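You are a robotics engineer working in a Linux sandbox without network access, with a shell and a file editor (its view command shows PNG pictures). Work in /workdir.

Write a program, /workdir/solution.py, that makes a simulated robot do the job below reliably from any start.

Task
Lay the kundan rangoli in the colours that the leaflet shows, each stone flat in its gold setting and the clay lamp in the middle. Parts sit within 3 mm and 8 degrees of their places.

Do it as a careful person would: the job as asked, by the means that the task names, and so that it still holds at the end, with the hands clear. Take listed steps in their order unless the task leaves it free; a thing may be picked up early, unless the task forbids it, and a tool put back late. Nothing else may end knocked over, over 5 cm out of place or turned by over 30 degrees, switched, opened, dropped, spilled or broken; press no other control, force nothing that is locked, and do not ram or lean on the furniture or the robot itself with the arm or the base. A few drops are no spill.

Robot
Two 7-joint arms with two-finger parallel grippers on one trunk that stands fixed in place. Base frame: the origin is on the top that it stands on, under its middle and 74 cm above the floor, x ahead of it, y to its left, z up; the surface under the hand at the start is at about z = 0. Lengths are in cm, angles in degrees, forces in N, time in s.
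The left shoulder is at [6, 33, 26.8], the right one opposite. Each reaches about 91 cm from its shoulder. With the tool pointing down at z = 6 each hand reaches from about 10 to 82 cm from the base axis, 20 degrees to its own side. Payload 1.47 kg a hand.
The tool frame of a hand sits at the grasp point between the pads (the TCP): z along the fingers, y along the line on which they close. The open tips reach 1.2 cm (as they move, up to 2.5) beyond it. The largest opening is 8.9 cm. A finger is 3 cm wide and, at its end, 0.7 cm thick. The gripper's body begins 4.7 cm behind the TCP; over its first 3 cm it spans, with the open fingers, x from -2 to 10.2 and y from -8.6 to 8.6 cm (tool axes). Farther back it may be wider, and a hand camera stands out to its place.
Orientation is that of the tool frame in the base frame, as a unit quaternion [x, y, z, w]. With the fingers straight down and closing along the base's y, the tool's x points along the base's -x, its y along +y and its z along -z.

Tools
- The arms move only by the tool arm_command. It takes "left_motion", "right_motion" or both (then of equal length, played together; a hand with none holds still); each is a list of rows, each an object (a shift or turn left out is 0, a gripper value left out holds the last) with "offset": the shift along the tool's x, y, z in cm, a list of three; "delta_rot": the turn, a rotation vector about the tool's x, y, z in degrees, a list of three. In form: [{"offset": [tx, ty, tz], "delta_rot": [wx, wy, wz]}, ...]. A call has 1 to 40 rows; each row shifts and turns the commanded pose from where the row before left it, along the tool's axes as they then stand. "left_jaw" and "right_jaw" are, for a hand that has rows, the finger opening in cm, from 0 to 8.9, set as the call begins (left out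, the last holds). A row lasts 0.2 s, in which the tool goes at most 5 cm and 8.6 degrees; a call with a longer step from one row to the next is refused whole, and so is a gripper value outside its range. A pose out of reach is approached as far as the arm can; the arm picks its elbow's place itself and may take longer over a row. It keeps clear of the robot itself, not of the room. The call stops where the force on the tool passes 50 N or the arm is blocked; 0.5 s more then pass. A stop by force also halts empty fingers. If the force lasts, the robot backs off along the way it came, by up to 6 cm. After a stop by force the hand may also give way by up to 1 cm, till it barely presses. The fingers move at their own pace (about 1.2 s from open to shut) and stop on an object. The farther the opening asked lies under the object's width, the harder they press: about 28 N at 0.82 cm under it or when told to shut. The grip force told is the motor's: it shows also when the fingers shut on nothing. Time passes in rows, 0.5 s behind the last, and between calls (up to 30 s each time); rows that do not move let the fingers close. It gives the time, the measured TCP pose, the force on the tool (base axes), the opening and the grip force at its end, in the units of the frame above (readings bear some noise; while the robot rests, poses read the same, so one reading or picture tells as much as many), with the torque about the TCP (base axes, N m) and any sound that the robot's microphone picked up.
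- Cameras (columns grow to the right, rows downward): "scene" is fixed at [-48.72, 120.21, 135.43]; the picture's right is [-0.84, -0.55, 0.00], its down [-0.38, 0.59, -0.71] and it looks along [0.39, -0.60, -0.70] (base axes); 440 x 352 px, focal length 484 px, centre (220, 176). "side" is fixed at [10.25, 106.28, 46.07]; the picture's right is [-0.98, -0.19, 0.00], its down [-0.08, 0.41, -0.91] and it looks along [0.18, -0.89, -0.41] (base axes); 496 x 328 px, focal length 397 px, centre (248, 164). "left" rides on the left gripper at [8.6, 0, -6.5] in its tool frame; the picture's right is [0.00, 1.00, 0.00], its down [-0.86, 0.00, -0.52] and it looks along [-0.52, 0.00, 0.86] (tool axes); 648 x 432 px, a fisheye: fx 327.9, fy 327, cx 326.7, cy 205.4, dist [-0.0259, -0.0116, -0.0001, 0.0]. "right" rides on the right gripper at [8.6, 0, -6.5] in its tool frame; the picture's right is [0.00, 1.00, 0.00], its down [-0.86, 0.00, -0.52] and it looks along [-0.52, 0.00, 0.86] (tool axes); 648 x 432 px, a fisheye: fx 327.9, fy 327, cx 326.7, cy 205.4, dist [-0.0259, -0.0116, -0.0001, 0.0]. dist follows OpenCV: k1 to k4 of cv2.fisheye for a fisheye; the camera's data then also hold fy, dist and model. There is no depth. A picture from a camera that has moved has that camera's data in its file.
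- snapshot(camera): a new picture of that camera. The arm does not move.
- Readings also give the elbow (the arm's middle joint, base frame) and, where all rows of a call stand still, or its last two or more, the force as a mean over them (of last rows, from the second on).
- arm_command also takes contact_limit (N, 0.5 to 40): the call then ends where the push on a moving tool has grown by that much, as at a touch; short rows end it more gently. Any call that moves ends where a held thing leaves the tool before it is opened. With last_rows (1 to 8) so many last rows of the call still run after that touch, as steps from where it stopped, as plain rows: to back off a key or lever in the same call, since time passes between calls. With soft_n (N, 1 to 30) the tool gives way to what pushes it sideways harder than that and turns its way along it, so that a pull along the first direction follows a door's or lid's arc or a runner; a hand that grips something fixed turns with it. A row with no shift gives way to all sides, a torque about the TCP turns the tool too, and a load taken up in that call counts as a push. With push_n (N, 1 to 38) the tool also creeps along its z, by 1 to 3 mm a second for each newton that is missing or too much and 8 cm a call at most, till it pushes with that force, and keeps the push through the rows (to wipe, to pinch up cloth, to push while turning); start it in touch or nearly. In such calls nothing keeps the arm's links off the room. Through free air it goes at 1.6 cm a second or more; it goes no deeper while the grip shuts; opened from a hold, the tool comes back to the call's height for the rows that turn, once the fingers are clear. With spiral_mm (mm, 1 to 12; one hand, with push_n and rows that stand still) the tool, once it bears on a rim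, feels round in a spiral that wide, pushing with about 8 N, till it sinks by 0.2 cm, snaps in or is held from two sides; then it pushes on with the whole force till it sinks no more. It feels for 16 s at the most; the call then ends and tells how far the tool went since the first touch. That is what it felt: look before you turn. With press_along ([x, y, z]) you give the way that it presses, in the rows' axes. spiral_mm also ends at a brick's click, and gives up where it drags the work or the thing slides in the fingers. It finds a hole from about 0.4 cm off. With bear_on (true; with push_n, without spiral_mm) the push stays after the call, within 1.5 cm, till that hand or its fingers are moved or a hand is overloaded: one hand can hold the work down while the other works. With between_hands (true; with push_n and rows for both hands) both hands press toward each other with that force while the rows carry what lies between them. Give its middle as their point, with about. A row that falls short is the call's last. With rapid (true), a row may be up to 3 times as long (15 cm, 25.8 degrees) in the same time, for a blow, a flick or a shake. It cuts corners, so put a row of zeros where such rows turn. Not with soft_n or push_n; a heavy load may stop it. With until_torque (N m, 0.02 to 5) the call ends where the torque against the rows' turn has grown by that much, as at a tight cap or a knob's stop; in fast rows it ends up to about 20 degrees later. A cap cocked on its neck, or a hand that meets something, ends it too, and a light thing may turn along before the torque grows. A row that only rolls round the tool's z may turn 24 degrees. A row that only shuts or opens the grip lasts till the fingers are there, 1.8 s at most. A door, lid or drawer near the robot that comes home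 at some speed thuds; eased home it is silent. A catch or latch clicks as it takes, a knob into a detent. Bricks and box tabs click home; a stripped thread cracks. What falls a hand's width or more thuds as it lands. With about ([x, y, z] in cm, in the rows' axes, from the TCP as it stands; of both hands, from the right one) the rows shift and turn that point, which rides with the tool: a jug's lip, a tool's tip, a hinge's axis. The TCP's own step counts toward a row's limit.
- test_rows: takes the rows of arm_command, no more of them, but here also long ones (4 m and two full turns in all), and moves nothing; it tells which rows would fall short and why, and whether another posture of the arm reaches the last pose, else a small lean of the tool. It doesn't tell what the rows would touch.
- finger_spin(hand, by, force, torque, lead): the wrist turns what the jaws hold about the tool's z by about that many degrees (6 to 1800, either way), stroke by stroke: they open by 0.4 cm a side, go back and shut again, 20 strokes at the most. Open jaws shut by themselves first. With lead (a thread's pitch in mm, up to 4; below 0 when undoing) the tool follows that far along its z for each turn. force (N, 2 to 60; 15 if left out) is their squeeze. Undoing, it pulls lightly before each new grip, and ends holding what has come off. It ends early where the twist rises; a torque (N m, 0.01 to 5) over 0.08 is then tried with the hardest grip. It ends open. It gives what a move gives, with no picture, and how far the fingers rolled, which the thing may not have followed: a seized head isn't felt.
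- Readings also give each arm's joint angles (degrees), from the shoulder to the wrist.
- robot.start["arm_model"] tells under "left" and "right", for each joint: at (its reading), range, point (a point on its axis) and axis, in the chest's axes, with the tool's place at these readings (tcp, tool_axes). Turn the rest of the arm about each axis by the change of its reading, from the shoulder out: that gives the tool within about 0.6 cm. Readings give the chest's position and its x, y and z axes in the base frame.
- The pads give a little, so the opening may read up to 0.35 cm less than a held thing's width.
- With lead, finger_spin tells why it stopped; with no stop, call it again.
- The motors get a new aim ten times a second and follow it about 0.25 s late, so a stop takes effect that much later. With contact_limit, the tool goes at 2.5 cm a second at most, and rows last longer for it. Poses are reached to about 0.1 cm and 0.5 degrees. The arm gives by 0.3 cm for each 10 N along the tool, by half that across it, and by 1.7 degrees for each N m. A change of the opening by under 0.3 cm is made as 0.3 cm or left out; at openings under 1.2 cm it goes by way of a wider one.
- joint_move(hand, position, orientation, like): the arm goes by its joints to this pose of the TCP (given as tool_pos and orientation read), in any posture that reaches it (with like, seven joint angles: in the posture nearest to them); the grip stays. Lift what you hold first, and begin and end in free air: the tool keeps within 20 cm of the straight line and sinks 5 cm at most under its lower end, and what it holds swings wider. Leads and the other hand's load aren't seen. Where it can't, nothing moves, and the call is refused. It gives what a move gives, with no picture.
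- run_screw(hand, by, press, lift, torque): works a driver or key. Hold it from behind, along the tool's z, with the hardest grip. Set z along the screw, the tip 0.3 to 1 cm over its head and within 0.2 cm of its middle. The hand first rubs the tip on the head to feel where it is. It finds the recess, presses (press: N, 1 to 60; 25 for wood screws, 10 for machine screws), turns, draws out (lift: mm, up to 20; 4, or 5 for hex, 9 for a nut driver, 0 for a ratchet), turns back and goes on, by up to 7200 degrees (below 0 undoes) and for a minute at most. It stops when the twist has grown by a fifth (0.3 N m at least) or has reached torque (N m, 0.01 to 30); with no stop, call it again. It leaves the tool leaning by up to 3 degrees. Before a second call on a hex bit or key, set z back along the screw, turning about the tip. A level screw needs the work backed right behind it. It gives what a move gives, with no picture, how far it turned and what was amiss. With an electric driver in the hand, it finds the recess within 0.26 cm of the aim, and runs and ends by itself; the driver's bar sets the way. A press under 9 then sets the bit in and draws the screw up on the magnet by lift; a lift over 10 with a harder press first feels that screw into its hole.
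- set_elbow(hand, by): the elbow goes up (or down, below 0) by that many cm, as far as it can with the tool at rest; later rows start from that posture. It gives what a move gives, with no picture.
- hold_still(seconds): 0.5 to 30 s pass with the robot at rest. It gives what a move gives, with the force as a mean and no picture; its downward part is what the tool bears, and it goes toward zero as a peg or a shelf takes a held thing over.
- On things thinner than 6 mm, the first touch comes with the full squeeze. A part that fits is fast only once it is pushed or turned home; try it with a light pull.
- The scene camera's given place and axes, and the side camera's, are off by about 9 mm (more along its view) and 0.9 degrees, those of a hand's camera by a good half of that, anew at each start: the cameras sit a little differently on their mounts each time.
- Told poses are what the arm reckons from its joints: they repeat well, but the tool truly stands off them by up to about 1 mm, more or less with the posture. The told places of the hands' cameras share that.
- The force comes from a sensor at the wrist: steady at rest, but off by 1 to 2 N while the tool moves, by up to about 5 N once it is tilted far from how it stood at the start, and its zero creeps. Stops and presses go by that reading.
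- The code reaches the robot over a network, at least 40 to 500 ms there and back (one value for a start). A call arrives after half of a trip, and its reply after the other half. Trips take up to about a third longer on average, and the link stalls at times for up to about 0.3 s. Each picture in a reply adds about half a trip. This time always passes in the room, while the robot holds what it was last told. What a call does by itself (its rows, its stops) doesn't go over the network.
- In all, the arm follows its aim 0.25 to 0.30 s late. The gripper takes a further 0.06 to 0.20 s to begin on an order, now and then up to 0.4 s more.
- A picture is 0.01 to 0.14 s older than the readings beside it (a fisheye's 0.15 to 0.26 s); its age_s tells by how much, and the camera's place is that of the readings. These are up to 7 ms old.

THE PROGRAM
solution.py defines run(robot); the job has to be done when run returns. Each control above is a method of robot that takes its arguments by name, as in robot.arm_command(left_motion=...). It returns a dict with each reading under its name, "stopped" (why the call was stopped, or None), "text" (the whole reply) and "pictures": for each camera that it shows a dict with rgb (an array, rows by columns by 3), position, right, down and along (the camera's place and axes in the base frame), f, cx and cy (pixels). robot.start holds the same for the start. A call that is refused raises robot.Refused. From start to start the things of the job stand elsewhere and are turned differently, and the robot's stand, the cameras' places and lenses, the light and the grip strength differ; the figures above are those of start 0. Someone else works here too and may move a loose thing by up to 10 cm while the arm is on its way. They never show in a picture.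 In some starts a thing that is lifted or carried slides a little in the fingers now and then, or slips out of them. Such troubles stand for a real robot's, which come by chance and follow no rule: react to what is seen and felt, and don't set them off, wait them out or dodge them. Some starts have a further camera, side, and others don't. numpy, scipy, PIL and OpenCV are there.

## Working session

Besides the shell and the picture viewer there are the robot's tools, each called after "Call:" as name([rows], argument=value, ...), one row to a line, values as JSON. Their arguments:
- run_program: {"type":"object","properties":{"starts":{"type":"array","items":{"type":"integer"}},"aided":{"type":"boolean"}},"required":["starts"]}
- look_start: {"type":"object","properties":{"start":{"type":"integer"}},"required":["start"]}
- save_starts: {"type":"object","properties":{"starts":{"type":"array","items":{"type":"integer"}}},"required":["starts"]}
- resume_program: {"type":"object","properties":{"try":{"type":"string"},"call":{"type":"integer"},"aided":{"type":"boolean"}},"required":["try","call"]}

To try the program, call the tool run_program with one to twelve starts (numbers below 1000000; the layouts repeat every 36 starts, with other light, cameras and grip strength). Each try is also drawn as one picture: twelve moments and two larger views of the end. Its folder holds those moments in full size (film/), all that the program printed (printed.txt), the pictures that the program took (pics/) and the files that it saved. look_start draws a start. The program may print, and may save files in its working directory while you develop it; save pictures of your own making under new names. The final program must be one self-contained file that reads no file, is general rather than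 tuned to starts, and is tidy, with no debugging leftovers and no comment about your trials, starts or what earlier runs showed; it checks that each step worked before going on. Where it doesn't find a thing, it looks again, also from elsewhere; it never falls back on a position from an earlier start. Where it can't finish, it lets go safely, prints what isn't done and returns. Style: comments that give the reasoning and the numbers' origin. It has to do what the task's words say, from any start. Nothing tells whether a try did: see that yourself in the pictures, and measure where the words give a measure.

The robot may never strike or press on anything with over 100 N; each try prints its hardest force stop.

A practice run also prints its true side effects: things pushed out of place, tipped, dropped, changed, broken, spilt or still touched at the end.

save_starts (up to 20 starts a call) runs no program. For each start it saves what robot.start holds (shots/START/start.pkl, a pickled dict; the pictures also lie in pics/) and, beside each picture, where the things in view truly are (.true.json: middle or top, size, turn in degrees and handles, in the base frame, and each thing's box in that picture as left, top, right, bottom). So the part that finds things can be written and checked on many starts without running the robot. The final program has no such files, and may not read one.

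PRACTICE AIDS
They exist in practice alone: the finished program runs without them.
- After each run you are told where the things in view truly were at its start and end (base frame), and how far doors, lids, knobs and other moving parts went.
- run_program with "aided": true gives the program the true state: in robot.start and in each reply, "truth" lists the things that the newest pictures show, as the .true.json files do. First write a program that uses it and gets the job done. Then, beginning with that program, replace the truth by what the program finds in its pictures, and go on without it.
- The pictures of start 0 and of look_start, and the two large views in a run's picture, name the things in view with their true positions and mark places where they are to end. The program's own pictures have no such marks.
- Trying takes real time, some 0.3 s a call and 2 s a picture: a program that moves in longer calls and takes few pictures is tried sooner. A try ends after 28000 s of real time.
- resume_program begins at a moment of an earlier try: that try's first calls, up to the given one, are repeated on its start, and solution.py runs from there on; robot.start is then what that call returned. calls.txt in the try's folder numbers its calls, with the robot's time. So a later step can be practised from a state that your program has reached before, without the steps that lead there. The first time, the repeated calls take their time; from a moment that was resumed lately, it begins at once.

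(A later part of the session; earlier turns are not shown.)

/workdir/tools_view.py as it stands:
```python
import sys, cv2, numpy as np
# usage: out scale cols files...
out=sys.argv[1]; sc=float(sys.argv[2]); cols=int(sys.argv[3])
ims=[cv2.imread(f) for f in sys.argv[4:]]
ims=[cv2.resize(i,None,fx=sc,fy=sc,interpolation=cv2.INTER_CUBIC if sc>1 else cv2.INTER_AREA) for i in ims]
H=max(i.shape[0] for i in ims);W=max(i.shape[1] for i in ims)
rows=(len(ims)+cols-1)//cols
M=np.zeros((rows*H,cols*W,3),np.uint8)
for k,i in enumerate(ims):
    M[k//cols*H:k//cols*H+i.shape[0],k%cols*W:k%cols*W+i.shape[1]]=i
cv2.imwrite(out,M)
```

Call:
run_program(starts=[0], aided=true)

```text
start 0: the program ran to its end; ended at 63 s after 47 calls; force stops 0; side effects: none; picture: runs/004_start0/film.png
truly, at the start (base frame, cm): drop stone middle [28.4, -4.1, 1.9], turned 23.0 degrees; drop stone middle [24.8, 51.5, 1.9], turned 56.0 degrees; drop stone middle [39.3, -23.0, 1.9], turned 114.0 degrees; drop stone middle [29.2, 58.9, 1.6], turned -22.0 degrees; drop stone middle [21.6, 37.3, 1.9], turned -111.0 degrees; drop stone middle [37.3, 37.1, 1.9], turned -171.0 degrees; diamond stone middle [24.5, -30.7, 1.0], turned 73.0 degrees; diamond stone middle [15.1, 8.3, 1.0], turned 11.0 degrees; diamond stone middle [9.1, -13.4, 1.0], turned -102.0 degrees; diamond stone middle [22.2, 59.1, 1.4], turned -154.0 degrees; diamond stone middle [50.1, 52.1, 1.9], turned -91.0 degrees; diamond stone middle [49.0, -18.6, 1.9], turned -1.0 degrees; octagon stone middle [50.6, -13.2, 1.9], turned 147.0 degrees; octagon stone middle [26.8, -23.1, 1.9], turned 26.0 degrees; octagon stone middle [46.2, 43.7, 1.9], turned -38.0 degrees; octagon stone middle [30.3, 38.6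, 1.9], turned -98.0 degrees
truly, at the end (base frame, cm): drop stone middle [28.4, -4.1, 1.9], turned 23.0 degrees; drop stone middle [24.8, 51.5, 1.9], turned 56.0 degrees; drop stone middle [39.3, -23.0, 1.9], turned 114.0 degrees; drop stone middle [29.2, 58.9, 1.6], turned -22.0 degrees; drop stone middle [21.6, 37.3, 1.9], turned -111.0 degrees; drop stone middle [37.3, 37.1, 1.9], turned -171.0 degrees; diamond stone middle [24.5, -30.7, 1.0], turned 73.0 degrees; diamond stone middle [15.1, 8.3, 1.0], turned 11.0 degrees; diamond stone middle [9.1, -13.4, 1.0], turned -102.0 degrees; diamond stone middle [22.2, 59.1, 1.4], turned -154.0 degrees; diamond stone middle [50.1, 52.1, 1.9], turned -91.0 degrees; diamond stone middle [49.0, -18.6, 1.9], turned -1.0 degrees; octagon stone middle [50.6, -13.2, 1.9], turned 147.0 degrees; octagon stone middle [26.8, -23.1, 1.9], turned 26.0 degrees; octagon stone middle [46.2, 43.7, 1.9], turned -38.0 degrees; octagon stone middle [30.3, 38.6, 1.9], turned -98.0 degrees
.57 stop None clock 32.3 real 0.71 q [149.6, -115.3, -44.3, 134.8, -76.7, 139.7, -175.7] pics []
go left [30 15  6] err [ 2.99 -0.26  9.55] 3.04 stop None clock 34.4 real 0.81 q [139.2, -115.7, -55.5, 142.7, -79.3, 131.3, -175.3] pics []
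go left [28 15  6] err [-0.02  0.08  0.03] 0.41 stop None clock 38.5 real 1.77 q [116.6, -93.8, -81.0, 158.0, -83.0, 97.3, -85.1] pics []
go left [35 37 12] err [ 0.03 -0.03 -0.13] 0.0 stop None clock 41.5 real 1.18 q [75.5, -96.4, -68.7, 153.0, -73.7, 105.3, -130.5] pics []
go left [37.3 37.1  6. ] err [ 0.   -0.03 -0.04] 0.2 stop None clock 43.5 real 0.73 q [76.3, -97.4, -81.4, 152.0, -85.8, 100.7, -131.9] pics []
go left [30.3 38.6  6. ] err [ 0.02 -0.05  0.02] 0.36 stop None clock 45.7 real 0.88 q [56.7, -96.4, -80.2, 164.7, -82.0, 98.6, -138.7] pics []
go left [40 45 15] err [0.07 0.07 0.09] 0.38 stop None clock 48.2 real 1.08 q [74.8, -89.0, -67.7, 138.3, -72.1, 103.8, -144.7] pics []
go left [50.1 52.1  6. ] err [-0.06  0.04 -0.01] 0.53 stop None clock 49.9 real 0.96 q [85.9, -91.2, -83.6, 119.1, -88.3, 96.5, -155.1] pics []
clock: 52.5
left_tool_pos: [35.0, 45.0, 25.06]
left_orientation: [-0.002, 1.0, 0.001, 0.003]
left_wrist_force: [-0.2, 0.1, 0.5]
left_torque: [-0.01, -0.03, 0.0]
left_grip_width: 8.89
left_grasp_force: 0.1
left_joint angles: [67.6, -80.8, -51.3, 136.3, -54.4, 108.0, -146.8]
left_elbow: [-1.0, 60.82, 34.69]
right_tool_pos: [34.39, -25.71, 32.21]
right_orientation: [-0.001, 1.0, 0.0, 0.0]
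right_wrist_force: [0.0, 0.0, 0.0]
right_torque: [-0.01, 0.0, 0.0]
right_grip_width: 8.89
right_grasp_force: 0.0
right_joint angles: [34.9, -38.1, -14.5, 133.5, -9.0, 83.8, -155.7]
right_elbow: [-4.79, -42.08, 52.99]
the right forearm leant on something, up to 24 N
chest position: [0.0, 0.01, 26.8]
chest axes: [[1.0, 0.0001, 0.0], [-0.0001, 1.0, -0.0001], [0.0, 0.0001, 1.0]]
stops so far: 1
go right [ 30 -25  20] err [ 4.25 -0.58 11.71] 0.43 stop stopped in row 2 (right hand): the arm was blocked; the commanded pose is now the measured one clock 54.5 real 1.01 q [30.9, -37.7, -11.4, 134.5, -7.2, 82.9, -157.5] pics []
go right [ 29 -18   8] err [-0.02  0.03  0.06] 0.28 stop None clock 57.6 real 1.18 q [37.9, -22.8, -5.5, 166.7, -3.6, 36.3, -144.4] pics []
go right [ 29 -18   8] err [ 0.08 -0.07 -0.02] 13.85 stop stopped in row 8 (right hand): the arm was blocked (forearm on something outside); the commanded pose is now the measured one clock 60.7 real 1.25 q [62.7, -26.5, -34.7, 166.2, -24.3, 38.4, -175.9] pics []
```

```bash
cd /workdir; ls runs/004_start0 runs/004_start0/*/; head -c 9000 runs/004_start0/printed.txt; cat runs/004_start0/calls.txt | head -30
```

```text
runs/004_start0:
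calls.txt
data.pkl
film
film.png
pics
printed.txt
solution.py

runs/004_start0/film/:
00_0s.png
01_5s.png
02_13s.png
03_19s.png
04_26s.png
05_32s.png
06_43s.png
07_50s.png
08_55s.png
09_61s.png
10_62s.png
11_63s.png

runs/004_start0/pics/:
000_left.json
000_left.png
000_right.json
000_right.png
000_scene.json
000_scene.png
000_side.json
000_side.png
003_left.json
003_left.png
008_left.json
008_left.png
010_left.json
010_left.png
013_left.json
013_left.png
015_left.json
015_left.png
018_left.json
018_left.png
020_left.json
020_left.png
023_left.json
023_left.png
025_left.json
025_left.png
027_left.json
027_left.png
030_left.json
030_left.png
032_left.json
032_left.png
035_left.json
035_left.png
037_left.json
037_left.png
040_left.json
040_left.png
042_left.json
042_left.png
046_left.json
046_left.png
049_right.json
049_right.png
052_right.json
052_right.png
055_right.json
055_right.png
056_side.json
056_side.png
057_scene.json
057_scene.png
['Refused', 'start']
go right [ 30 -45  30] err [ 4.38 19.24  2.09] 0.28 stop stopped in row 7 (right hand): the arm was blocked; the commanded pose is now the measured one clock 2.0 real 1.07 q [34.9, -38.1, -14.6, 133.6, -9.0, 83.7, -155.8] pics []
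clock: 2.0
left_tool_pos: [39.21, 24.56, 29.56]
left_orientation: [-0.001, 1.0, -0.001, 0.0]
left_wrist_force: [0.1, -0.1, 0.2]
left_torque: [0.02, 0.02, 0.0]
left_grip_width: 8.89
left_grasp_force: 0.1
left_joint angles: [74.7, -41.8, -44.6, 129.5, -28.0, 83.7, -138.2]
left_elbow: [5.11, 50.1, 51.08]
right_tool_pos: [34.38, -25.76, 32.09]
right_orientation: [-0.002, 1.0, -0.001, -0.001]
right_wrist_force: [0.2, 0.1, 0.0]
right_torque: [-0.02, 0.03, 0.01]
right_grip_width: 8.89
right_grasp_force: 0.2
right_joint angles: [34.9, -38.1, -14.6, 133.6, -9.0, 83.7, -155.8]
right_elbow: [-4.79, -42.08, 52.99]
right joints allow a turn about the tool's z of: [360.0, -100.0]
the right forearm leant on something, up to 40 N
chest position: [0.0, 0.01, 26.8]
chest axes: [[1.0, 0.0, -0.0001], [0.0, 1.0, -0.0002], [0.0001, 0.0002, 1.0]]
stops so far: 1
stopped in row 7 (right hand): the arm was blocked; the commanded pose is now the measured one
['stopped', 'text', 'clock', 'left_tool_pos', 'left_orientation', 'left_wrist_force', 'left_torque', 'left_grip_width', 'left_grasp_force', 'left_joint angles', 'left_elbow', 'right_tool_pos', 'right_orientation', 'right_wrist_force', 'right_torque', 'right_grip_width', 'right_grasp_force', 'right_joint angles', 'right_elbow', "right joints allow a turn about the tool's z of", 'the right forearm leant on something, up to 40 N', 'chest position', 'chest axes', 'stops so far', 'stopped in row 7 (right hand)', 'truth', 'pictures']
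go left [35 15 20] err [-0.06  0.06  0.01] 0.28 stop None clock 3.8 real 1.04 q [80.6, -33.1, -44.0, 143.4, -25.0, 64.1, -126.6] pics []
taken ['stopped', 'text', 'taken', 'truth', 'pictures'] 1.0011835098266602
{'stopped': None, 'text': "left hand would fall short: row 1 (row 1: the arm would meet the robot's body; short by 14.2 cm and 0.0 degrees; no clear posture reaches the last pose from here)", 'left hand would fall short': "row 1 (row 1: the arm would meet the robot's body; short by 14.2 cm and 0.0 degrees; no clear posture reaches the last pose from here)", 'truth': [{'name': 'drop stone', 'centre': [28.4, -4.1, 1.9], 'size': [5.5, 3.3, 2.0], 'yaw': 23.0, 'tilt': 0, 'foot_top_z': [0.9, 2.9]}, {'name': 'drop stone', 'centre': [24.8, 51.5, 1.9], 'size': [5.5, 3.3, 2.0], 'yaw': 56.0, 'tilt': 0, 'foot_top_z': [0.9, 2.9]}, {'name': 'drop stone', 'centre': [39.3, -23.0, 1.9], 'size': [5.5, 3.3, 2.0], 'yaw': 114.0, 'tilt': 0, 'foot_top_z': [0.9, 2.9]}, {'name': 'drop stone', 'centre': [29.2, 58.9, 1.6], 'size': [5.5, 3.3, 2.0], 'yaw': -22.0, 'tilt': 21, 'foot_top_z': [-0.2, 3.4]}, {'name': 'drop stone', 'centre': [21.6, 37.3, 1.9], 'size': [5.5, 3.3, 2.0], 'yaw': -111.0, 'tilt': 0, 'foot_top_z': [0.9, 2.9]}, {'name': 'drop stone', 'centre': [37.3, 37.1, 1.9], 'size': [5.5, 3.3, 2.0], 'yaw': -171.0, 'tilt': 0, 'foot_top_z': [0.9, 2.9]}, {'name': 'diamond stone', 'centre': [24.5, -30.7, 1.0], 'size': [4.6, 3.0, 2.0], 'yaw': 73.0, 'tilt': 0, 'foot_top_z': [0.0, 2.0]}, {'name': 'diamond stone', 'centre': [15.1, 8.3, 1.0], 'size': [4.6, 3.0, 2.0], 'yaw': 11.0, 'tilt': 0, 'foot_top_z': [0.0, 2.0]}, {'name': 'diamond stone', 'centre': [9.1, -13.4, 1.0], 'size': [4.6, 3.0, 2.0], 'yaw': -102.0, 'tilt': 0, 'foot_top_z': [0.0, 2.0]}, {'name': 'diamond stone', 'centre': [22.2, 59.1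, 1.4], 'size': [4.6, 3.0, 2.0], 'yaw': -154.0, 'tilt': 30, 'foot_top_z': [-0.7, 3.5]}, {'name': 'diamond stone', 'centre': [50.1, 52.1, 1.9], 'size': [4.6, 3.0, 2.0], 'yaw': -91.0, 'tilt': 0, 'foot_top_z': [0.9, 2.9]}, {'name': 'diamond stone', 'centre': [49.0, -18.6, 1.9], 'size': [4.6, 3.0, 2.0], 'yaw': -1.0, 'tilt': 0, 'foot_top_z': [0.9, 2.9]}, {'name': 'octagon stone', 'centre': [50.6, -13.2, 1.9], 'size': [2.7, 2.7, 2.0], 'yaw': 147.0, 'tilt': 0, 'foot_top_z': [0.9, 2.9]}, {'name': 'octagon stone', 'centre': [26.8, -23.1, 1.9], 'size': [2.7, 2.7, 2.0], 'yaw': 26.0, 'tilt': 0, 'foot_top_z': [0.9, 2.9]}, {'name': 'octagon stone', 'centre': [46.2, 43.7, 1.9], 'size': [2.7, 2.7, 2.0], 'yaw': -38.0, 'tilt': 0, 'foot_top_z': [0.9, 2.9]}, {'name': 'octagon stone', 'centre': [30.3, 38.6, 1.9], 'size': [2.7, 2.7, 2.0], 'yaw': -98.0, 'tilt': 0, 'foot_top_z': [0.9, 2.9]}], 'pictures': {}}
{'stopped': None, 'text': 'left hand would fall short: row 1 (row 1: the arm is stretched; short by 18.7 cm and 0.0 degrees; no clear posture reaches the last pose from here)', 'left hand would fall short': 'row 1 (row 1: the arm is stretched; short by 18.7 cm and 0.0 degrees; no clear posture reaches the last pose from here)', 'truth': [{'name': 'drop stone', 'centre': [28.4, -4.1, 1.9], 'size': [5.5, 3.3, 2.0], 'yaw': 23.0, 'tilt': 0, 'foot_top_z': [0.9, 2.9]}, {'name': 'drop stone', 'centre': [24.8, 51.5, 1.9], 'size': [5.5, 3.3, 2.0], 'yaw': 56.0, 'tilt': 0, 'foot_top_z': [0.9, 2.9]}, {'name': 'drop stone', 'centre': [39.3, -23.0, 1.9], 'size': [5.5, 3.3, 2.0], 'yaw': 114.0, 'tilt': 0, 'foot_top_z': [0.9, 2.9]}, {'name': 'drop stone', 'centre': [29.2, 58.9, 1.6], 'size': [5.5, 3.3, 2.0], 'yaw': -22.0, 'tilt': 21, 'foot_top_z': [-0.2, 3.4]}, {'name': 'drop stone', 'centre': [21.6, 37.3,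 1.9], 'size': [5.5, 3.3, 2.0], 'yaw': -111.0, 'tilt': 0, 'foot_top_z': [0.9, 2.9]}, {'name': 'drop stone', 'centre': [37.3, 37.1, 1.9], 'size': [5.5, 3.3, 2.0], 'yaw': -171.0, 'tilt': 0, 'foot_top_z': [0.9, 2.9]}, {'name': 'diamond stone', 'centre': [24.5, -30.7, 1.0], 'size': [4.6, 3.0, 2.0], 'yaw': 73.0, 'tilt': 0, 'foot_top_z': [0.0, 2.0]}, {'name': 'diamond stone', 'centre': [15.1, 8.3, 1.0], 'size': [4.6, 3.0, 2.0], 'yaw': 11.0, 'tilt': 0, 'foot_top_z': [0.0, 2.0]}, {'name': 'diamond stone', 'centre': [9.1, -13.4, 1.0], 'size': [4.6, 3.0, 2.0], 'yaw': -102.0, 'tilt': 0, 'foot_top_z': [0.0, 2.0]}, {'name': 'diamond stone', 'centre': [22.2, 59.1, 1.4], 'size': [4.6, 3.0, 2.0], 'yaw': -154.0, 'tilt': 30, 'foot_top_z': [-0.7, 3.5]}, {'name': 'diamond stone', 'centre': [50.1, 52.1, 1.9], 'size': [4.6, 3.0, 2.0], 'yaw': -91.0, 'tilt': 0, 'foot_top_z': [0.9, 2.9]}, {'name': 'diamond stone', 'centre': [49.0, -18.6, 1.9], 'size': [4.6, 3.0, 2.0], 'yaw': -1.0, 'tilt': 0, 'foot_top_z': [0.9, 2.9]}, {'name': 'octagon stone', 'centre': [50.6, -13.2, 1.9], 'size': [2.7, 2.7, 2.0], 'yaw': 147.0, 'tilt': 0, 'foot_top_z': [0.9, 2.9]}, {'name': 'octagon stone', 'centre': [26.8, -23.1, 1.9], 'size': [2.7, 2.7, 2.0], 'yaw': 26.0, 'tilt': 0, 'foot_top_z': [0.9, 2.9]}, {'name': 'octagon stone', 'centre': [46.2, 43.7, 1.9], 'size': [2.7, 2.7, 2.0], 'yaw': -38.0, 'tilt': 0, 'foot_top_z': [0.9, 2.9]}, {'name': 'octagon stone', 'centre': [30.3, 38.6, 1.9], 'size': [2.7, 2.7, 2.0], 'yaw': -98.0, 'tilt': 0, 'foot_top_z': [0.9, 2.9]}], 'pictures': {}}
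go left [35 15 20] err [ 0.06 -0.06  0.07] 0.17 stop None clock 7.2 real 1.03 q [69.3, -42.5, -28.6, 159.1, -48.8, 51.0, -106.6] pics []
go left [35 15 12] err [ 0.07  0.02 -0.06] 0.43 stop None clock 9.7 real 1.06 q [83.4, -23.8, -52.6, 151.1, -26.3, 46.6, -128.2] pics []
go left [35 15 20] err [-0.09 -0.07 -0.01] 0.19 stop None clock 12.9 real 1.38 q [69.6, -28.4, -34.5, 143.8, -17.8, 61.5, -72.7] pics []
go left [35 15 20] err [ 0.02 -0.01  0.01] 0.15 stop None clock 16.2 real 1.27 q [57.8, -25.4, -24.0, 144.1, -11.8, 60.0, -18.0] pics []
go left [35 15 20] err [0.02 0.02 0.  ] 0.37 stop None clock 19.4 real 1.26 q [67.6, -21.1, -22.0, 141.5, -29.3, 67.9, -59.1] pics []
go left [35 15 20] err [ 0.03  0.06 -0.05] 0.38 stop None clock 22.9 real 1.4 q [80.3, -33.1, -44.0, 143.5, -24.8, 63.7, -127.1] pics []
go left [35 15 20] err [ 0.05 -0.02  0.07] 0.36 stop None clock 26.1 real 1.3 q [98.7, -46.2, -56.9, 141.4, -39.1, 72.9, -174.8] pics []
go left [35 15 20] err [-0.07 -0.13  0.06] 25.54 stop None clock 28.7 real 1.09 q [149.3, -115.7, -44.3, 134.8, -77.1, 139.7, -175.2] pics []
go left [35 15 20] err [-0.15 -0.14  0.1 ] 85.06 stop None clock 30.5 real 0.74 q [149.5, -115.5, -44.4, 134.8, -76.9, 139.7, -175.4] pics []
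go left [35 15  8] err [-0.26 -0.2  12.2 ] 84.57 stop None clock 32.3 real 0.71 q [149.6, -115.3, -44.3, 134.8, -76.7, 139.7, -175.7] pics []
go left [30 15  6] err [ 2.99 -0.26  9.55] 3.04 stop None clock 34.4 real 0.81 q [139.2, -115.7, -55.5, 142.7, -79.3, 131.3, -175.3] pics []
go left [28 15  6] err [-0.02  0.08  0.03] 0.41 stop None clock 38.5 real 1.77 q [116.6, -93.8, -81.0, 158.0, -83.0, 97.3, -85.1] pics []
go left [35 37 12] err [ 0.03 -0.03 -0.13] 0.0 stop None clock 41.5 real 1.18 q [75.5, -96.4, -68.7, 153.0, -73.7, 105.3, -130.5] pics []
go left [37.3 37.1  6. ] err [ 0.   -0.03 -0.04] 0.2 stop None clock 43.5 real 0.73 q [76.3, -97.4, -81.4, 152.0, -85.8, 100.7, -131.9] pics []
go left [30.3 38.6  6. ] err [ 0.02 -0.05  0.02] 0.36 stop None clock 45.7 real 0.88 q [56.7, -96.4, -80.2, 164.7, -82.0, 98.6, -138.7] pics []
go left [40 45 15] err [01 2.0 s arm_command
2 3.8 s arm_command
3 4.2 s snapshot
4 4.9 s test_rows
5 5.4 s test_rows
6 7.2 s arm_command
7 7.6 s snapshot
8 9.7 s arm_command
9 10.1 s snapshot
10 12.9 s arm_command
11 13.4 s snapshot
12 16.2 s arm_command
13 16.6 s snapshot
14 19.4 s arm_command
15 19.8 s snapshot
16 22.9 s arm_command
17 23.4 s snapshot
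18 26.1 s arm_command
19 26.6 s snapshot
20 28.7 s arm_command
21 29.1 s snapshot
22 30.5 s arm_command
23 31.0 s snapshot
24 32.3 s arm_command
25 32.8 s snapshot
26 34.4 s arm_command
27 34.9 s snapshot
28 38.5 s arm_command
29 38.9 s snapshot
30 41.5 s arm_command
```

View /workdir/runs/004_start0/film.png

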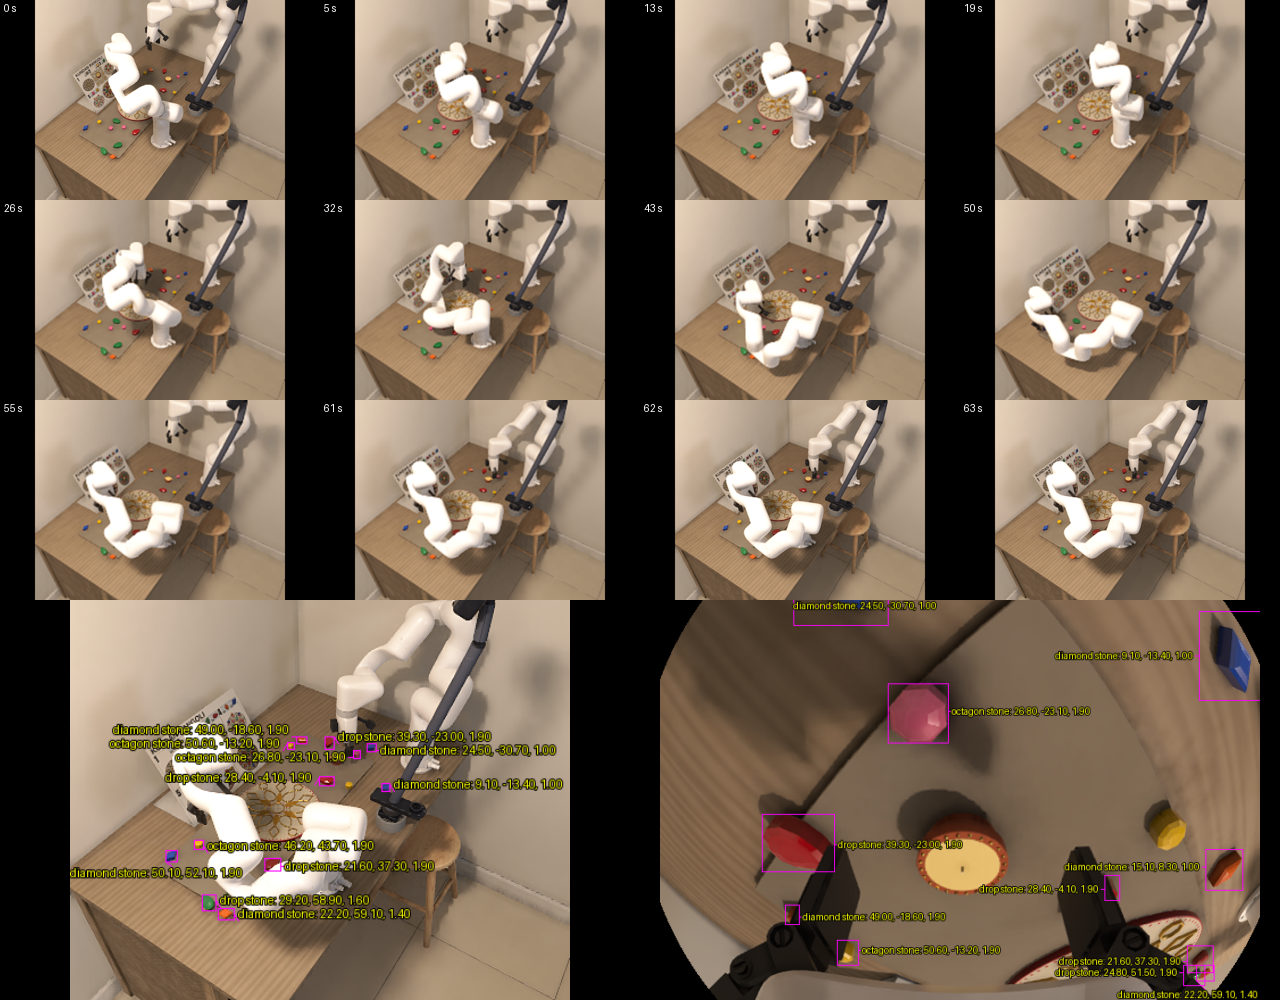

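```bash
cd /workdir; P=runs/004_start0/pics; python3 tools_view.py tmp/a.png 1.4 2 $P/003_left.png $P/008_left.png $P/010_left.png $P/032_left.png $P/037_left.png $P/040_left.png; python3 tools_view.py tmp/b.png 1.4 2  $P/046_left.png $P/049_right.png $P/052_right.png $P/055_right.png  $P/056_side.png $P/057_scene.png; cat $P/003_left.json
```

```text
{"position": [26.15, 15.06, 26.46], "right": [-0.0037, 1.0, -0.0022], "down": [0.8558, 0.0042, 0.5172], "along": [0.5172, 0.0, -0.8558], "f": 327.9, "cx": 326.7, "cy": 205.4, "fy": 327.0, "dist": [-0.0259, -0.0116, -0.0001, 0.0], "model": "fisheye", "age_s": 0.235}
```

View /workdir/tmp/a.png

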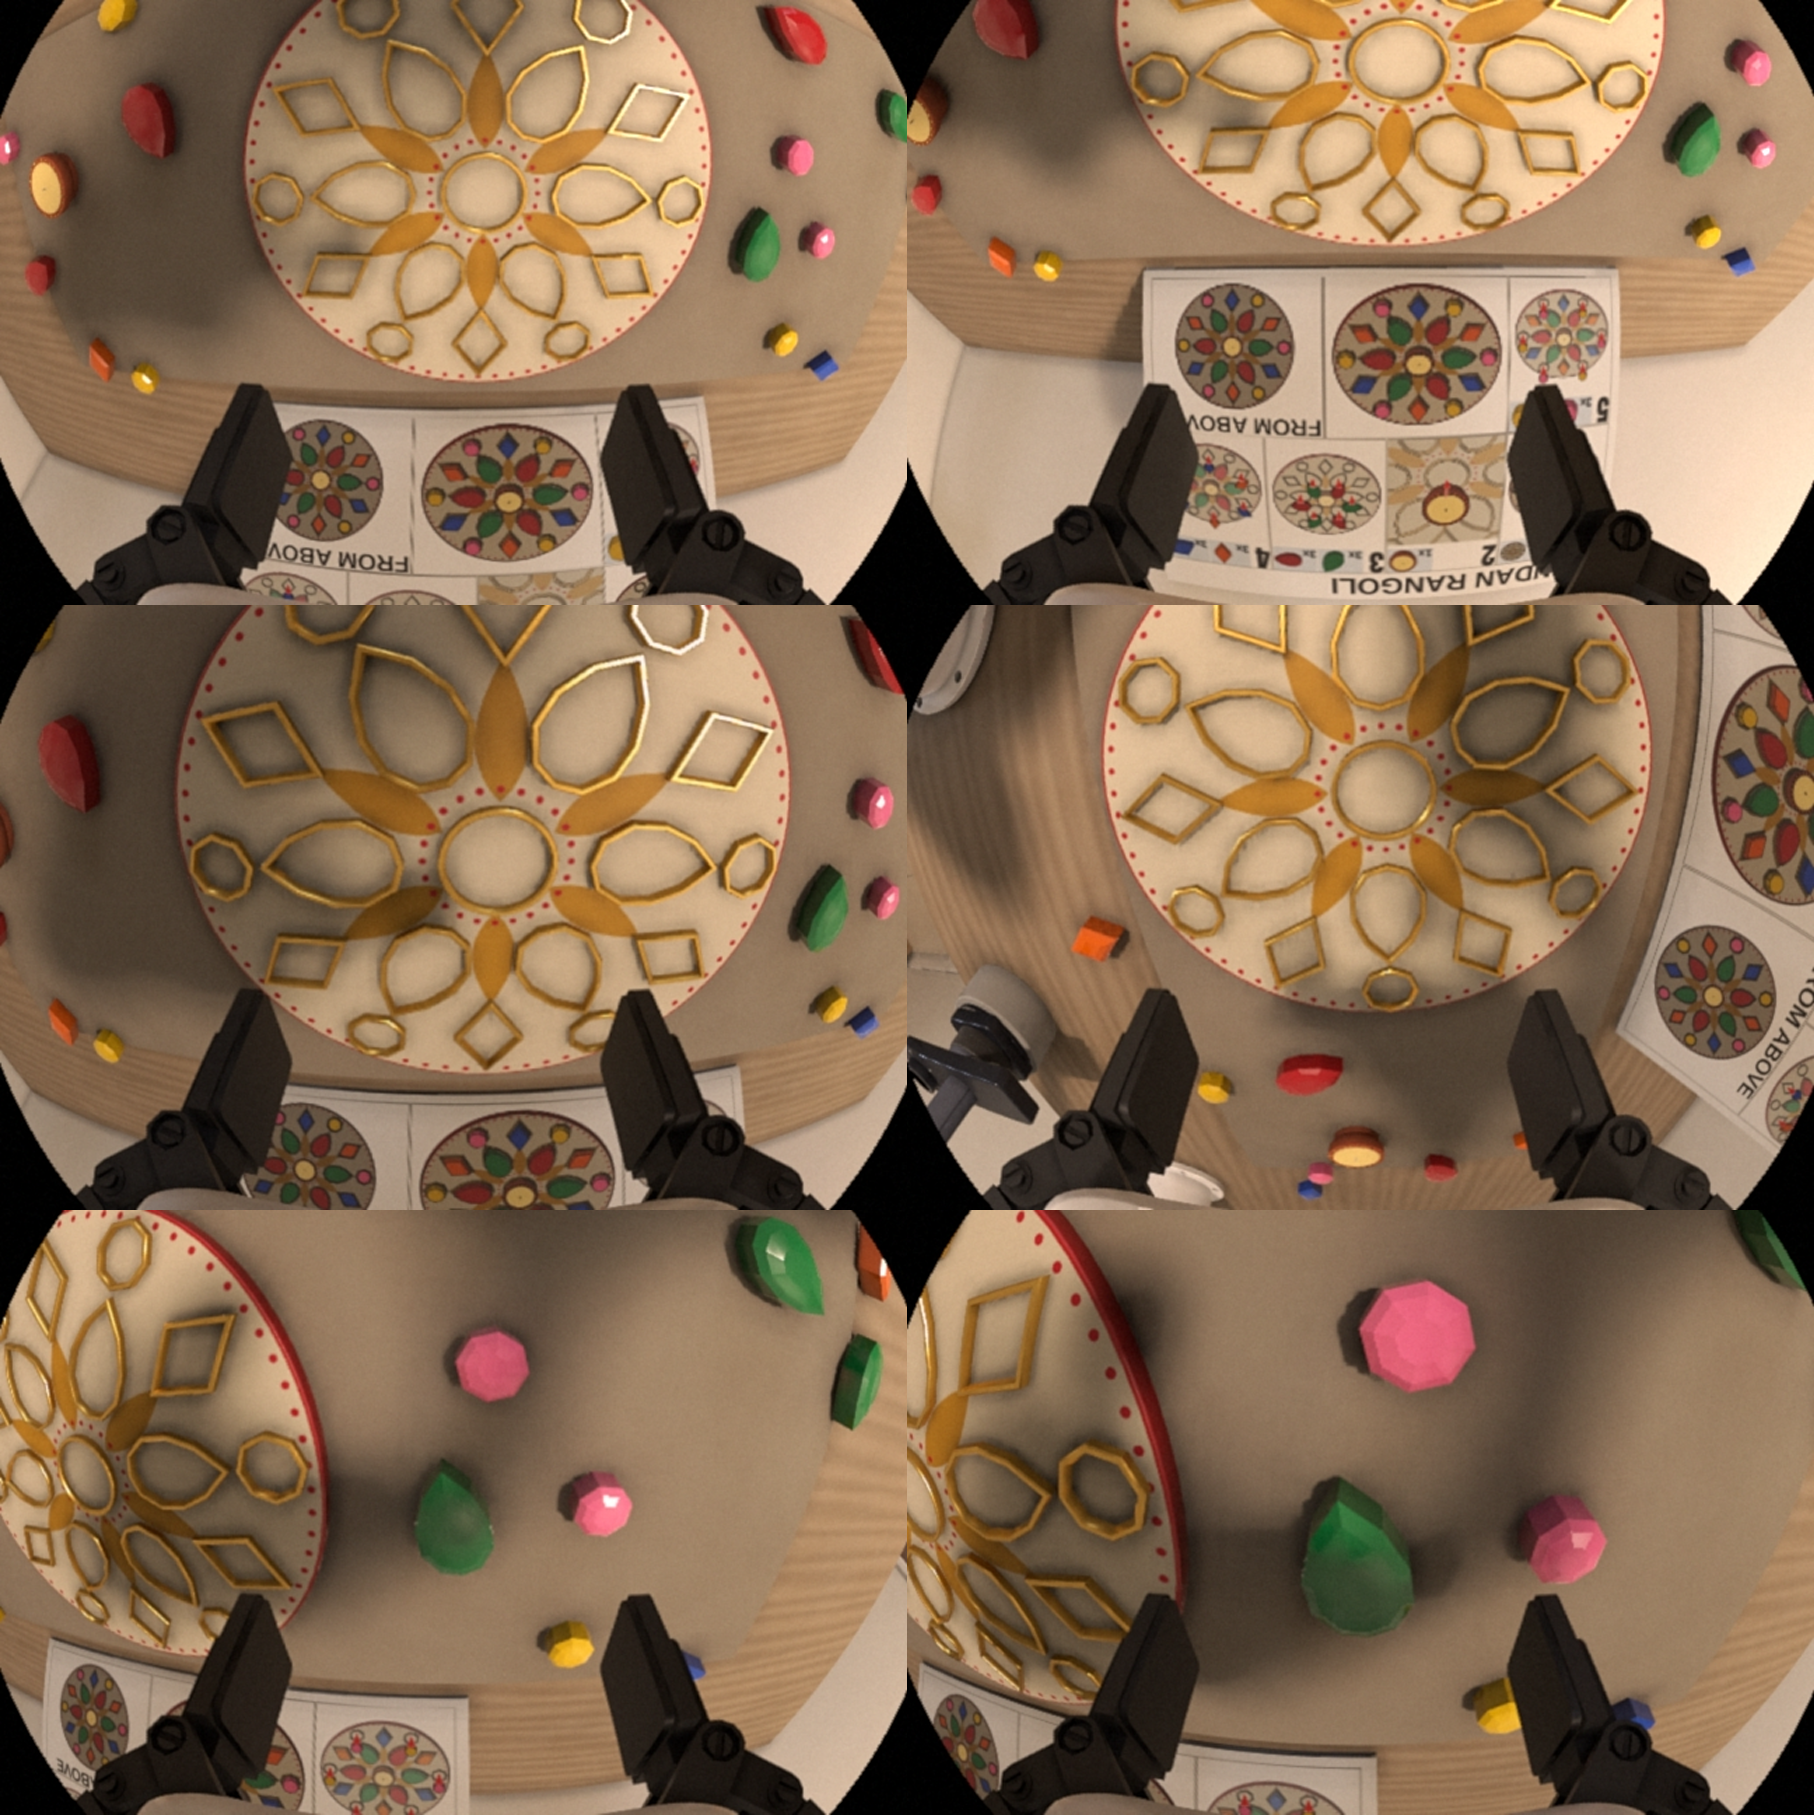

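View /workdir/tmp/b.png

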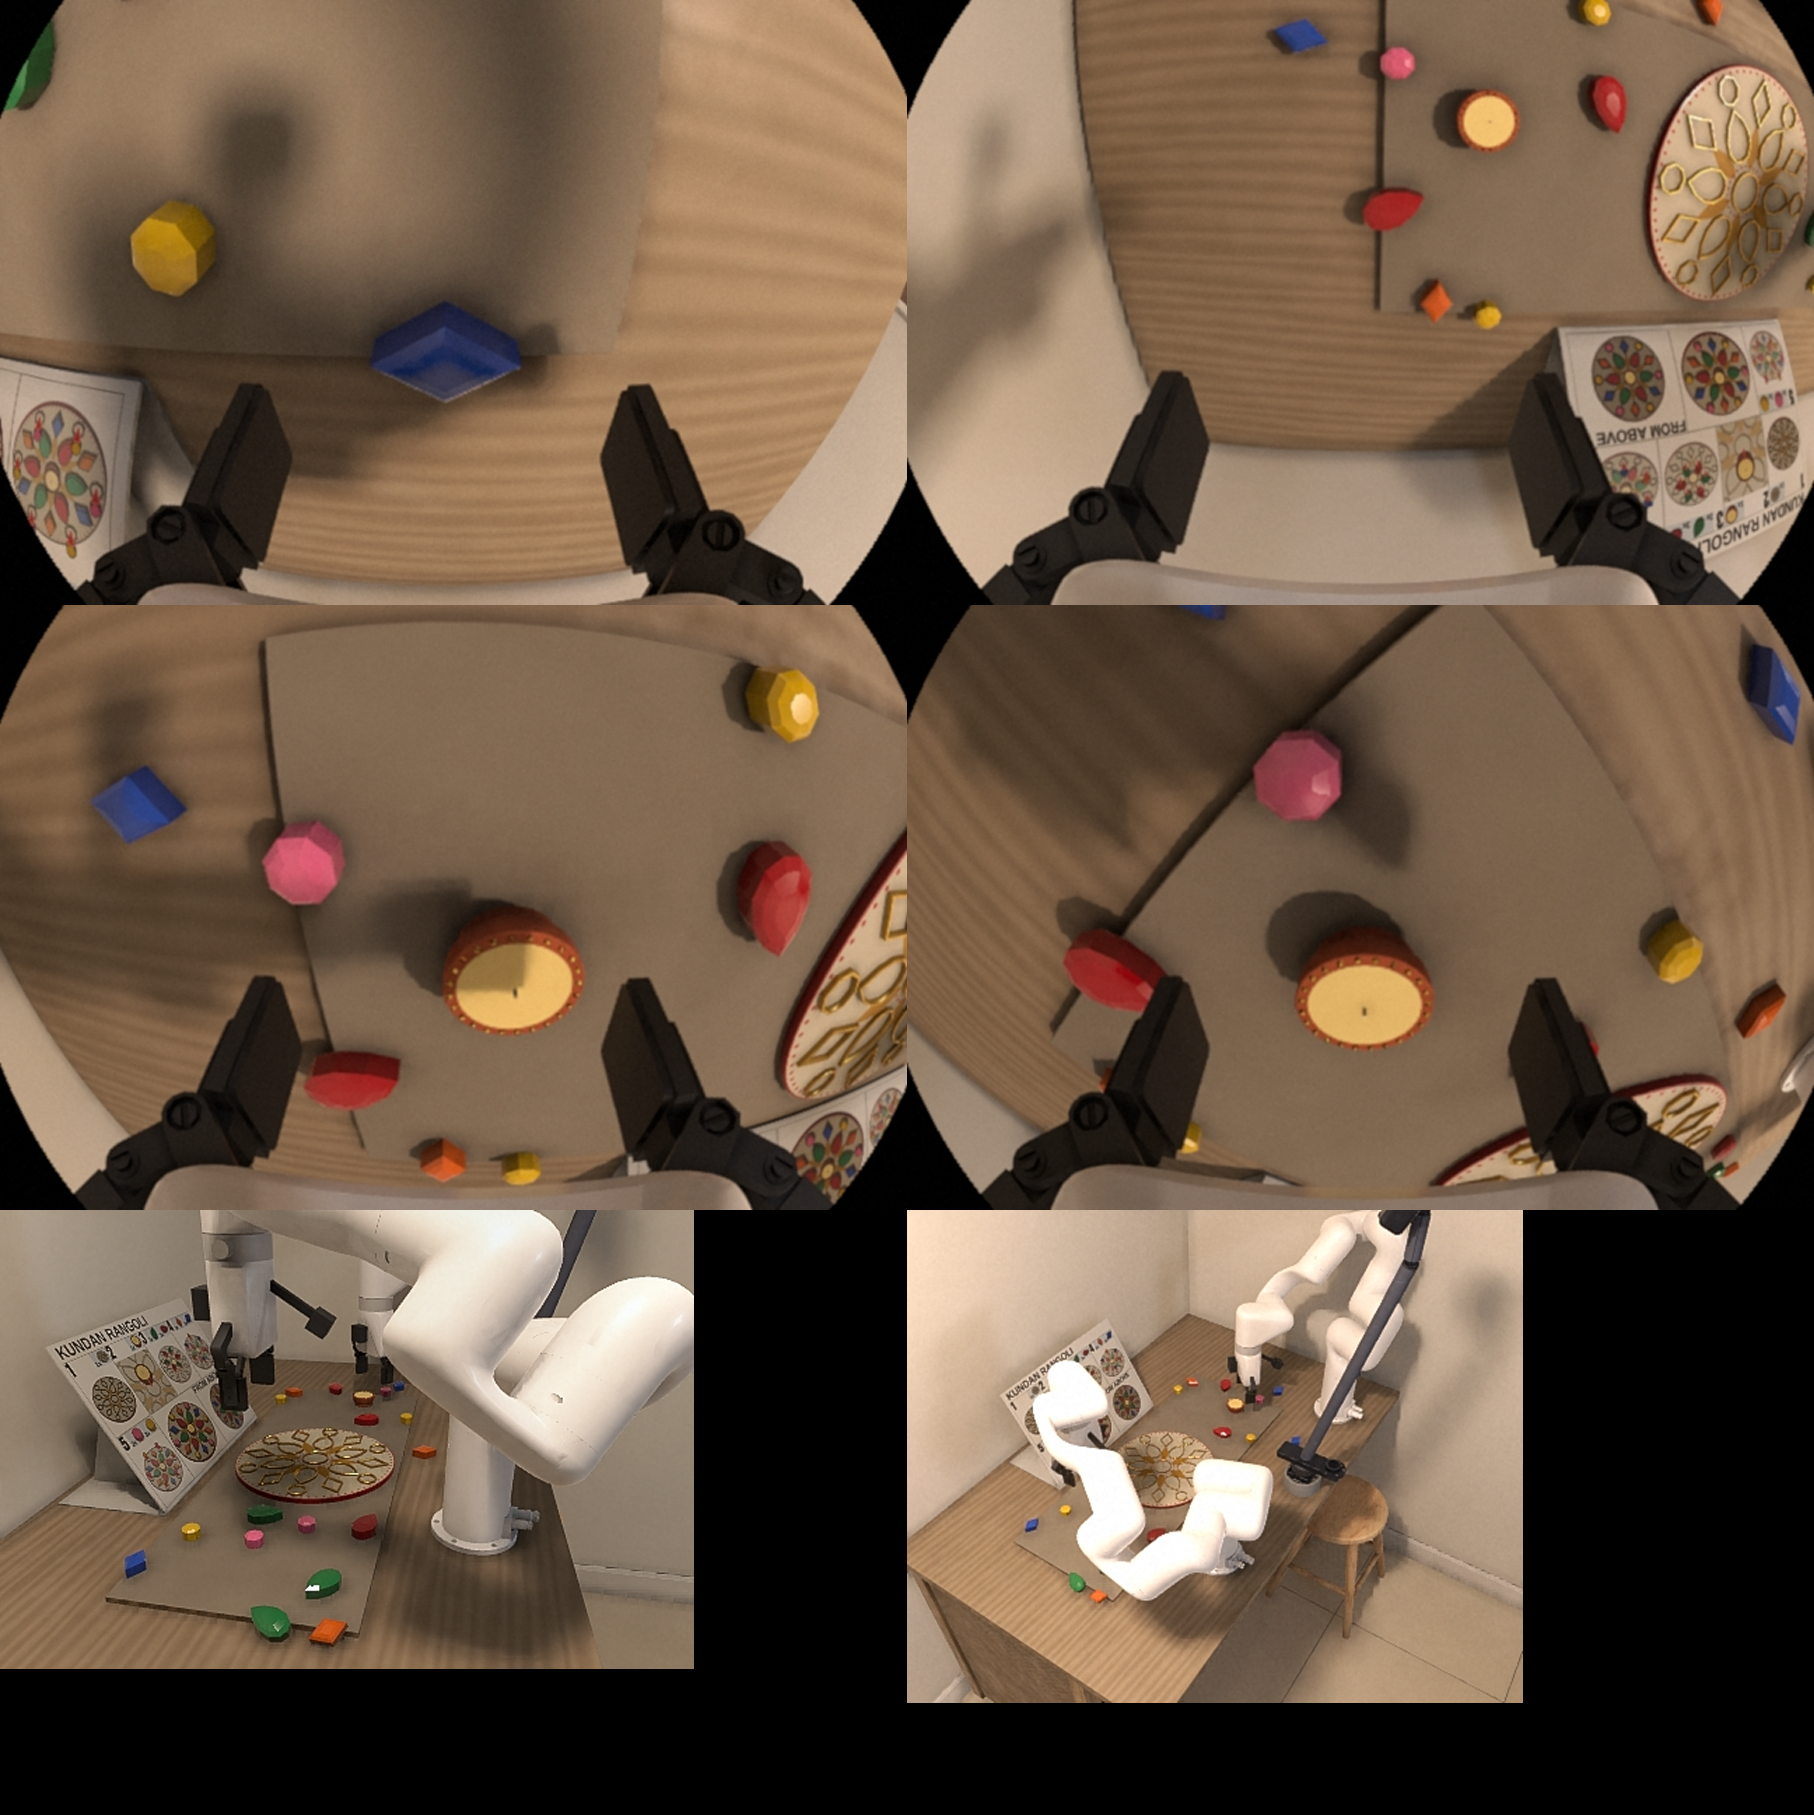

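```bash
cd /workdir; cat > dev/cam.py <<'E'
import numpy as np, cv2, pickle
from scipy.spatial.transform import Rotation as Rot
class Cam:
    def __init__(s,p):
        s.rgb=p['rgb']; s.c=np.array(p['position'],float)
        R=np.array([p['right'],p['down'],p['along']],float).T
        u,_,vt=np.linalg.svd(R); s.R=u@vt
        s.fx=p['f']; s.fy=p.get('fy',p['f']); s.cx=p['cx']; s.cy=p['cy']; s.k=p.get('dist'); s.fish=p.get('model')=='fisheye'
    def proj(s,P):
        q=(np.asarray(P,float)-s.c)@s.R
        if s.fish:
            r=np.hypot(q[...,0],q[...,1])+1e-12; t=np.arctan2(r,q[...,2]); t2=t*t; k=s.k
            m=t*(1+t2*(k[0]+t2*(k[1]+t2*(k[2]+t2*k[3]))))/r
        else: m=1/q[...,2]
        return np.stack([s.fx*m*q[...,0]+s.cx,s.fy*m*q[...,1]+s.cy],-1)
    def rays(s,uv):
        uv=np.asarray(uv,float); x=(uv[...,0]-s.cx)/s.fx; y=(uv[...,1]-s.cy)/s.fy
        if s.fish:
            d=np.hypot(x,y)+1e-12; t=d.copy(); k=s.k
            for _ in range(8):
                t2=t*t; t=d/(1+t2*(k[0]+t2*(k[1]+t2*(k[2]+t2*k[3]))))
            q=np.stack([np.sin(t)*x/d,np.sin(t)*y/d,np.cos(t)],-1)
        else:
            q=np.stack([x,y,np.ones_like(x)],-1); q/=np.linalg.norm(q,axis=-1,keepdims=True)
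        return q@s.R.T
    def onz(s,uv,z):
        d=s.rays(uv); return s.c+d*((z-s.c[2])/d[...,2])[...,None]
    def ortho(s,x0,x1,y0,y1,z,res):
        X,Y=np.meshgrid(np.arange(x1,x0,-1/res),np.arange(y1,y0,-1/res),indexing='ij')
        P=np.stack([X,Y,np.full_like(X,z)],-1); uv=s.proj(P).astype(np.float32)
        ok=((P-s.c)@s.R[:,2])>0
        uv[~ok]=-5
        return cv2.remap(s.rgb,uv[...,0],uv[...,1],cv2.INTER_CUBIC)
def load(run):
    d=pickle.load(open(f'/workdir/runs/{run}/data.pkl','rb'))
    V=[]
    for e in d['log']:
        c=Cam(e['rep']['pictures'][e['cam']]); c.name=e['cam']; c.last=e['last']; c.truth=e['rep'].get('truth'); V.append(c)
    return d,V
def save(name,rgb): cv2.imwrite('/workdir/tmp/'+name,rgb[...,::-1])
E
cat > dev/m1.py <<'E'
from cam import *
d,V=load('004_start0')
for i,v in enumerate(V):
    if v.fish:
        p=np.array(v.last[v.name+'_tool_pos']); R=Rot.from_quat(v.last[v.name+'_orientation']).as_matrix()
        print(i,v.name,v.c,np.round(R.T@(v.c-p),3),np.round(Rot.from_matrix(R.T@v.R).as_euler('zxy',degrees=True),2), v.last[v.name+'_orientation'])
print(d['log'][0]['rep']['pictures']['left']['position'].tolist(),d['log'][0]['rep']['pictures']['left']['right'].tolist())
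save('a.png',np.hstack([V[i].ortho(15,50,-2,33,1.8,25) for i in (0,2)]))
E
cd dev; python3 m1.py
```

```text
0 left [26.15 15.06 26.46] [ 8.803  0.048 -6.432] [ 89.89   0.22 -31.26] [-0.002, 1.0, 0.001, -0.001]
1 left [24.35 14.93 22.2 ] [ 8.811 -0.039 -6.45 ] [ 8.997e+01 -1.000e-02 -3.099e+01] [0.001, 0.976, -0.001, 0.216]
2 left [26.13 14.96 18.34] [ 8.901 -0.104 -6.453] [ 90.01  -0.12 -31.09] [0.001, 1.0, -0.002, 0.003]
3 left [30.55  7.29 26.44] [ 8.801 -0.011 -6.444] [ 9.008e+01  2.000e-02 -3.113e+01] [-0.501, 0.866, 0.001, -0.001]
4 left [39.46  7.36 26.42] [ 8.821 -0.026 -6.419] [ 9.005e+01  4.000e-02 -3.121e+01] [0.866, -0.499, 0.0, -0.001]
5 left [29.85  5.89 23.03] [ 8.795 -0.072 -6.473] [ 8.984e+01 -5.000e-02 -3.103e+01] [-0.492, 0.853, 0.09, 0.151]
6 left [26.2  15.02 26.45] [ 8.843 -0.061 -6.482] [ 9.001e+01  2.000e-02 -3.126e+01] [-0.001, 1.0, -0.003, -0.001]
7 left [30.68 22.59 26.57] [ 8.791 -0.043 -6.478] [ 89.9   -0.16 -31.24] [0.502, 0.865, -0.001, -0.002]
8 left [35.55 23.65 26.57] [ 8.793 -0.055 -6.522] [ 89.98  -0.16 -30.92] [0.734, 0.679, 0.0, 0.001]
9 left [35.54 23.6  26.59] [ 8.786 -0.048 -6.464] [ 89.95  -0.12 -31.16] [0.737, 0.676, 0.002, 0.0]
10 left [35.51 23.55 26.68] [ 8.803 -0.044 -6.454] [ 89.95  -0.1  -31.17] [0.74, 0.673, 0.002, 0.0]
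11 left [33.43 23.53 22.1 ] [ 8.848e+00  6.000e-03 -6.487e+00] [ 8.998e+01  5.000e-02 -3.120e+01] [0.725, 0.688, 0.004, -0.001]
12 left [19.15 15.04 12.44] [ 8.83   0.034 -6.41 ] [ 90.11   0.1  -31.14] [-0.002, 1.0, 0.003, 0.0]
13 left [26.26 36.98 18.32] [ 8.77  0.01 -6.45] [ 9.006e+01  4.000e-02 -3.120e+01] [0.0, 1.0, 0.0, 0.0]
14 left [28.55 37.06 12.44] [ 8.763 -0.015 -6.463] [ 8.99e+01  5.00e-02 -3.13e+01] [0.001, 1.0, 0.001, -0.001]
15 left [21.55 38.57 12.48] [ 8.77  -0.036 -6.46 ] [ 89.97  -0.   -31.08] [0.001, 1.0, -0.003, 0.0]
16 left [41.3  52.19 12.45] [ 8.766  0.084 -6.424] [ 8.988e+01 -1.000e-02 -3.145e+01] [0.001, 1.0, 0.004, -0.002]
17 right [ 25.71 -25.61  38.24] [ 8.553 -0.035 -6.513] [ 9.006e+01 -3.000e-02 -3.119e+01] [-0.002, 1.0, -0.003, -0.001]
18 right [ 20.42 -18.01  14.47] [ 8.573 -0.019 -6.393] [ 90.18  -0.26 -31.27] [-0.002, 1.0, -0.001, -0.001]
19 right [ 23.14 -24.25  14.4 ] [ 8.541 -0.024 -6.46 ] [ 8.997e+01 -7.000e-02 -3.114e+01] [-0.392, 0.92, -0.001, 0.003]
[26.15, 15.06, 26.46] [-0.0037, 1.0, -0.0022]
```

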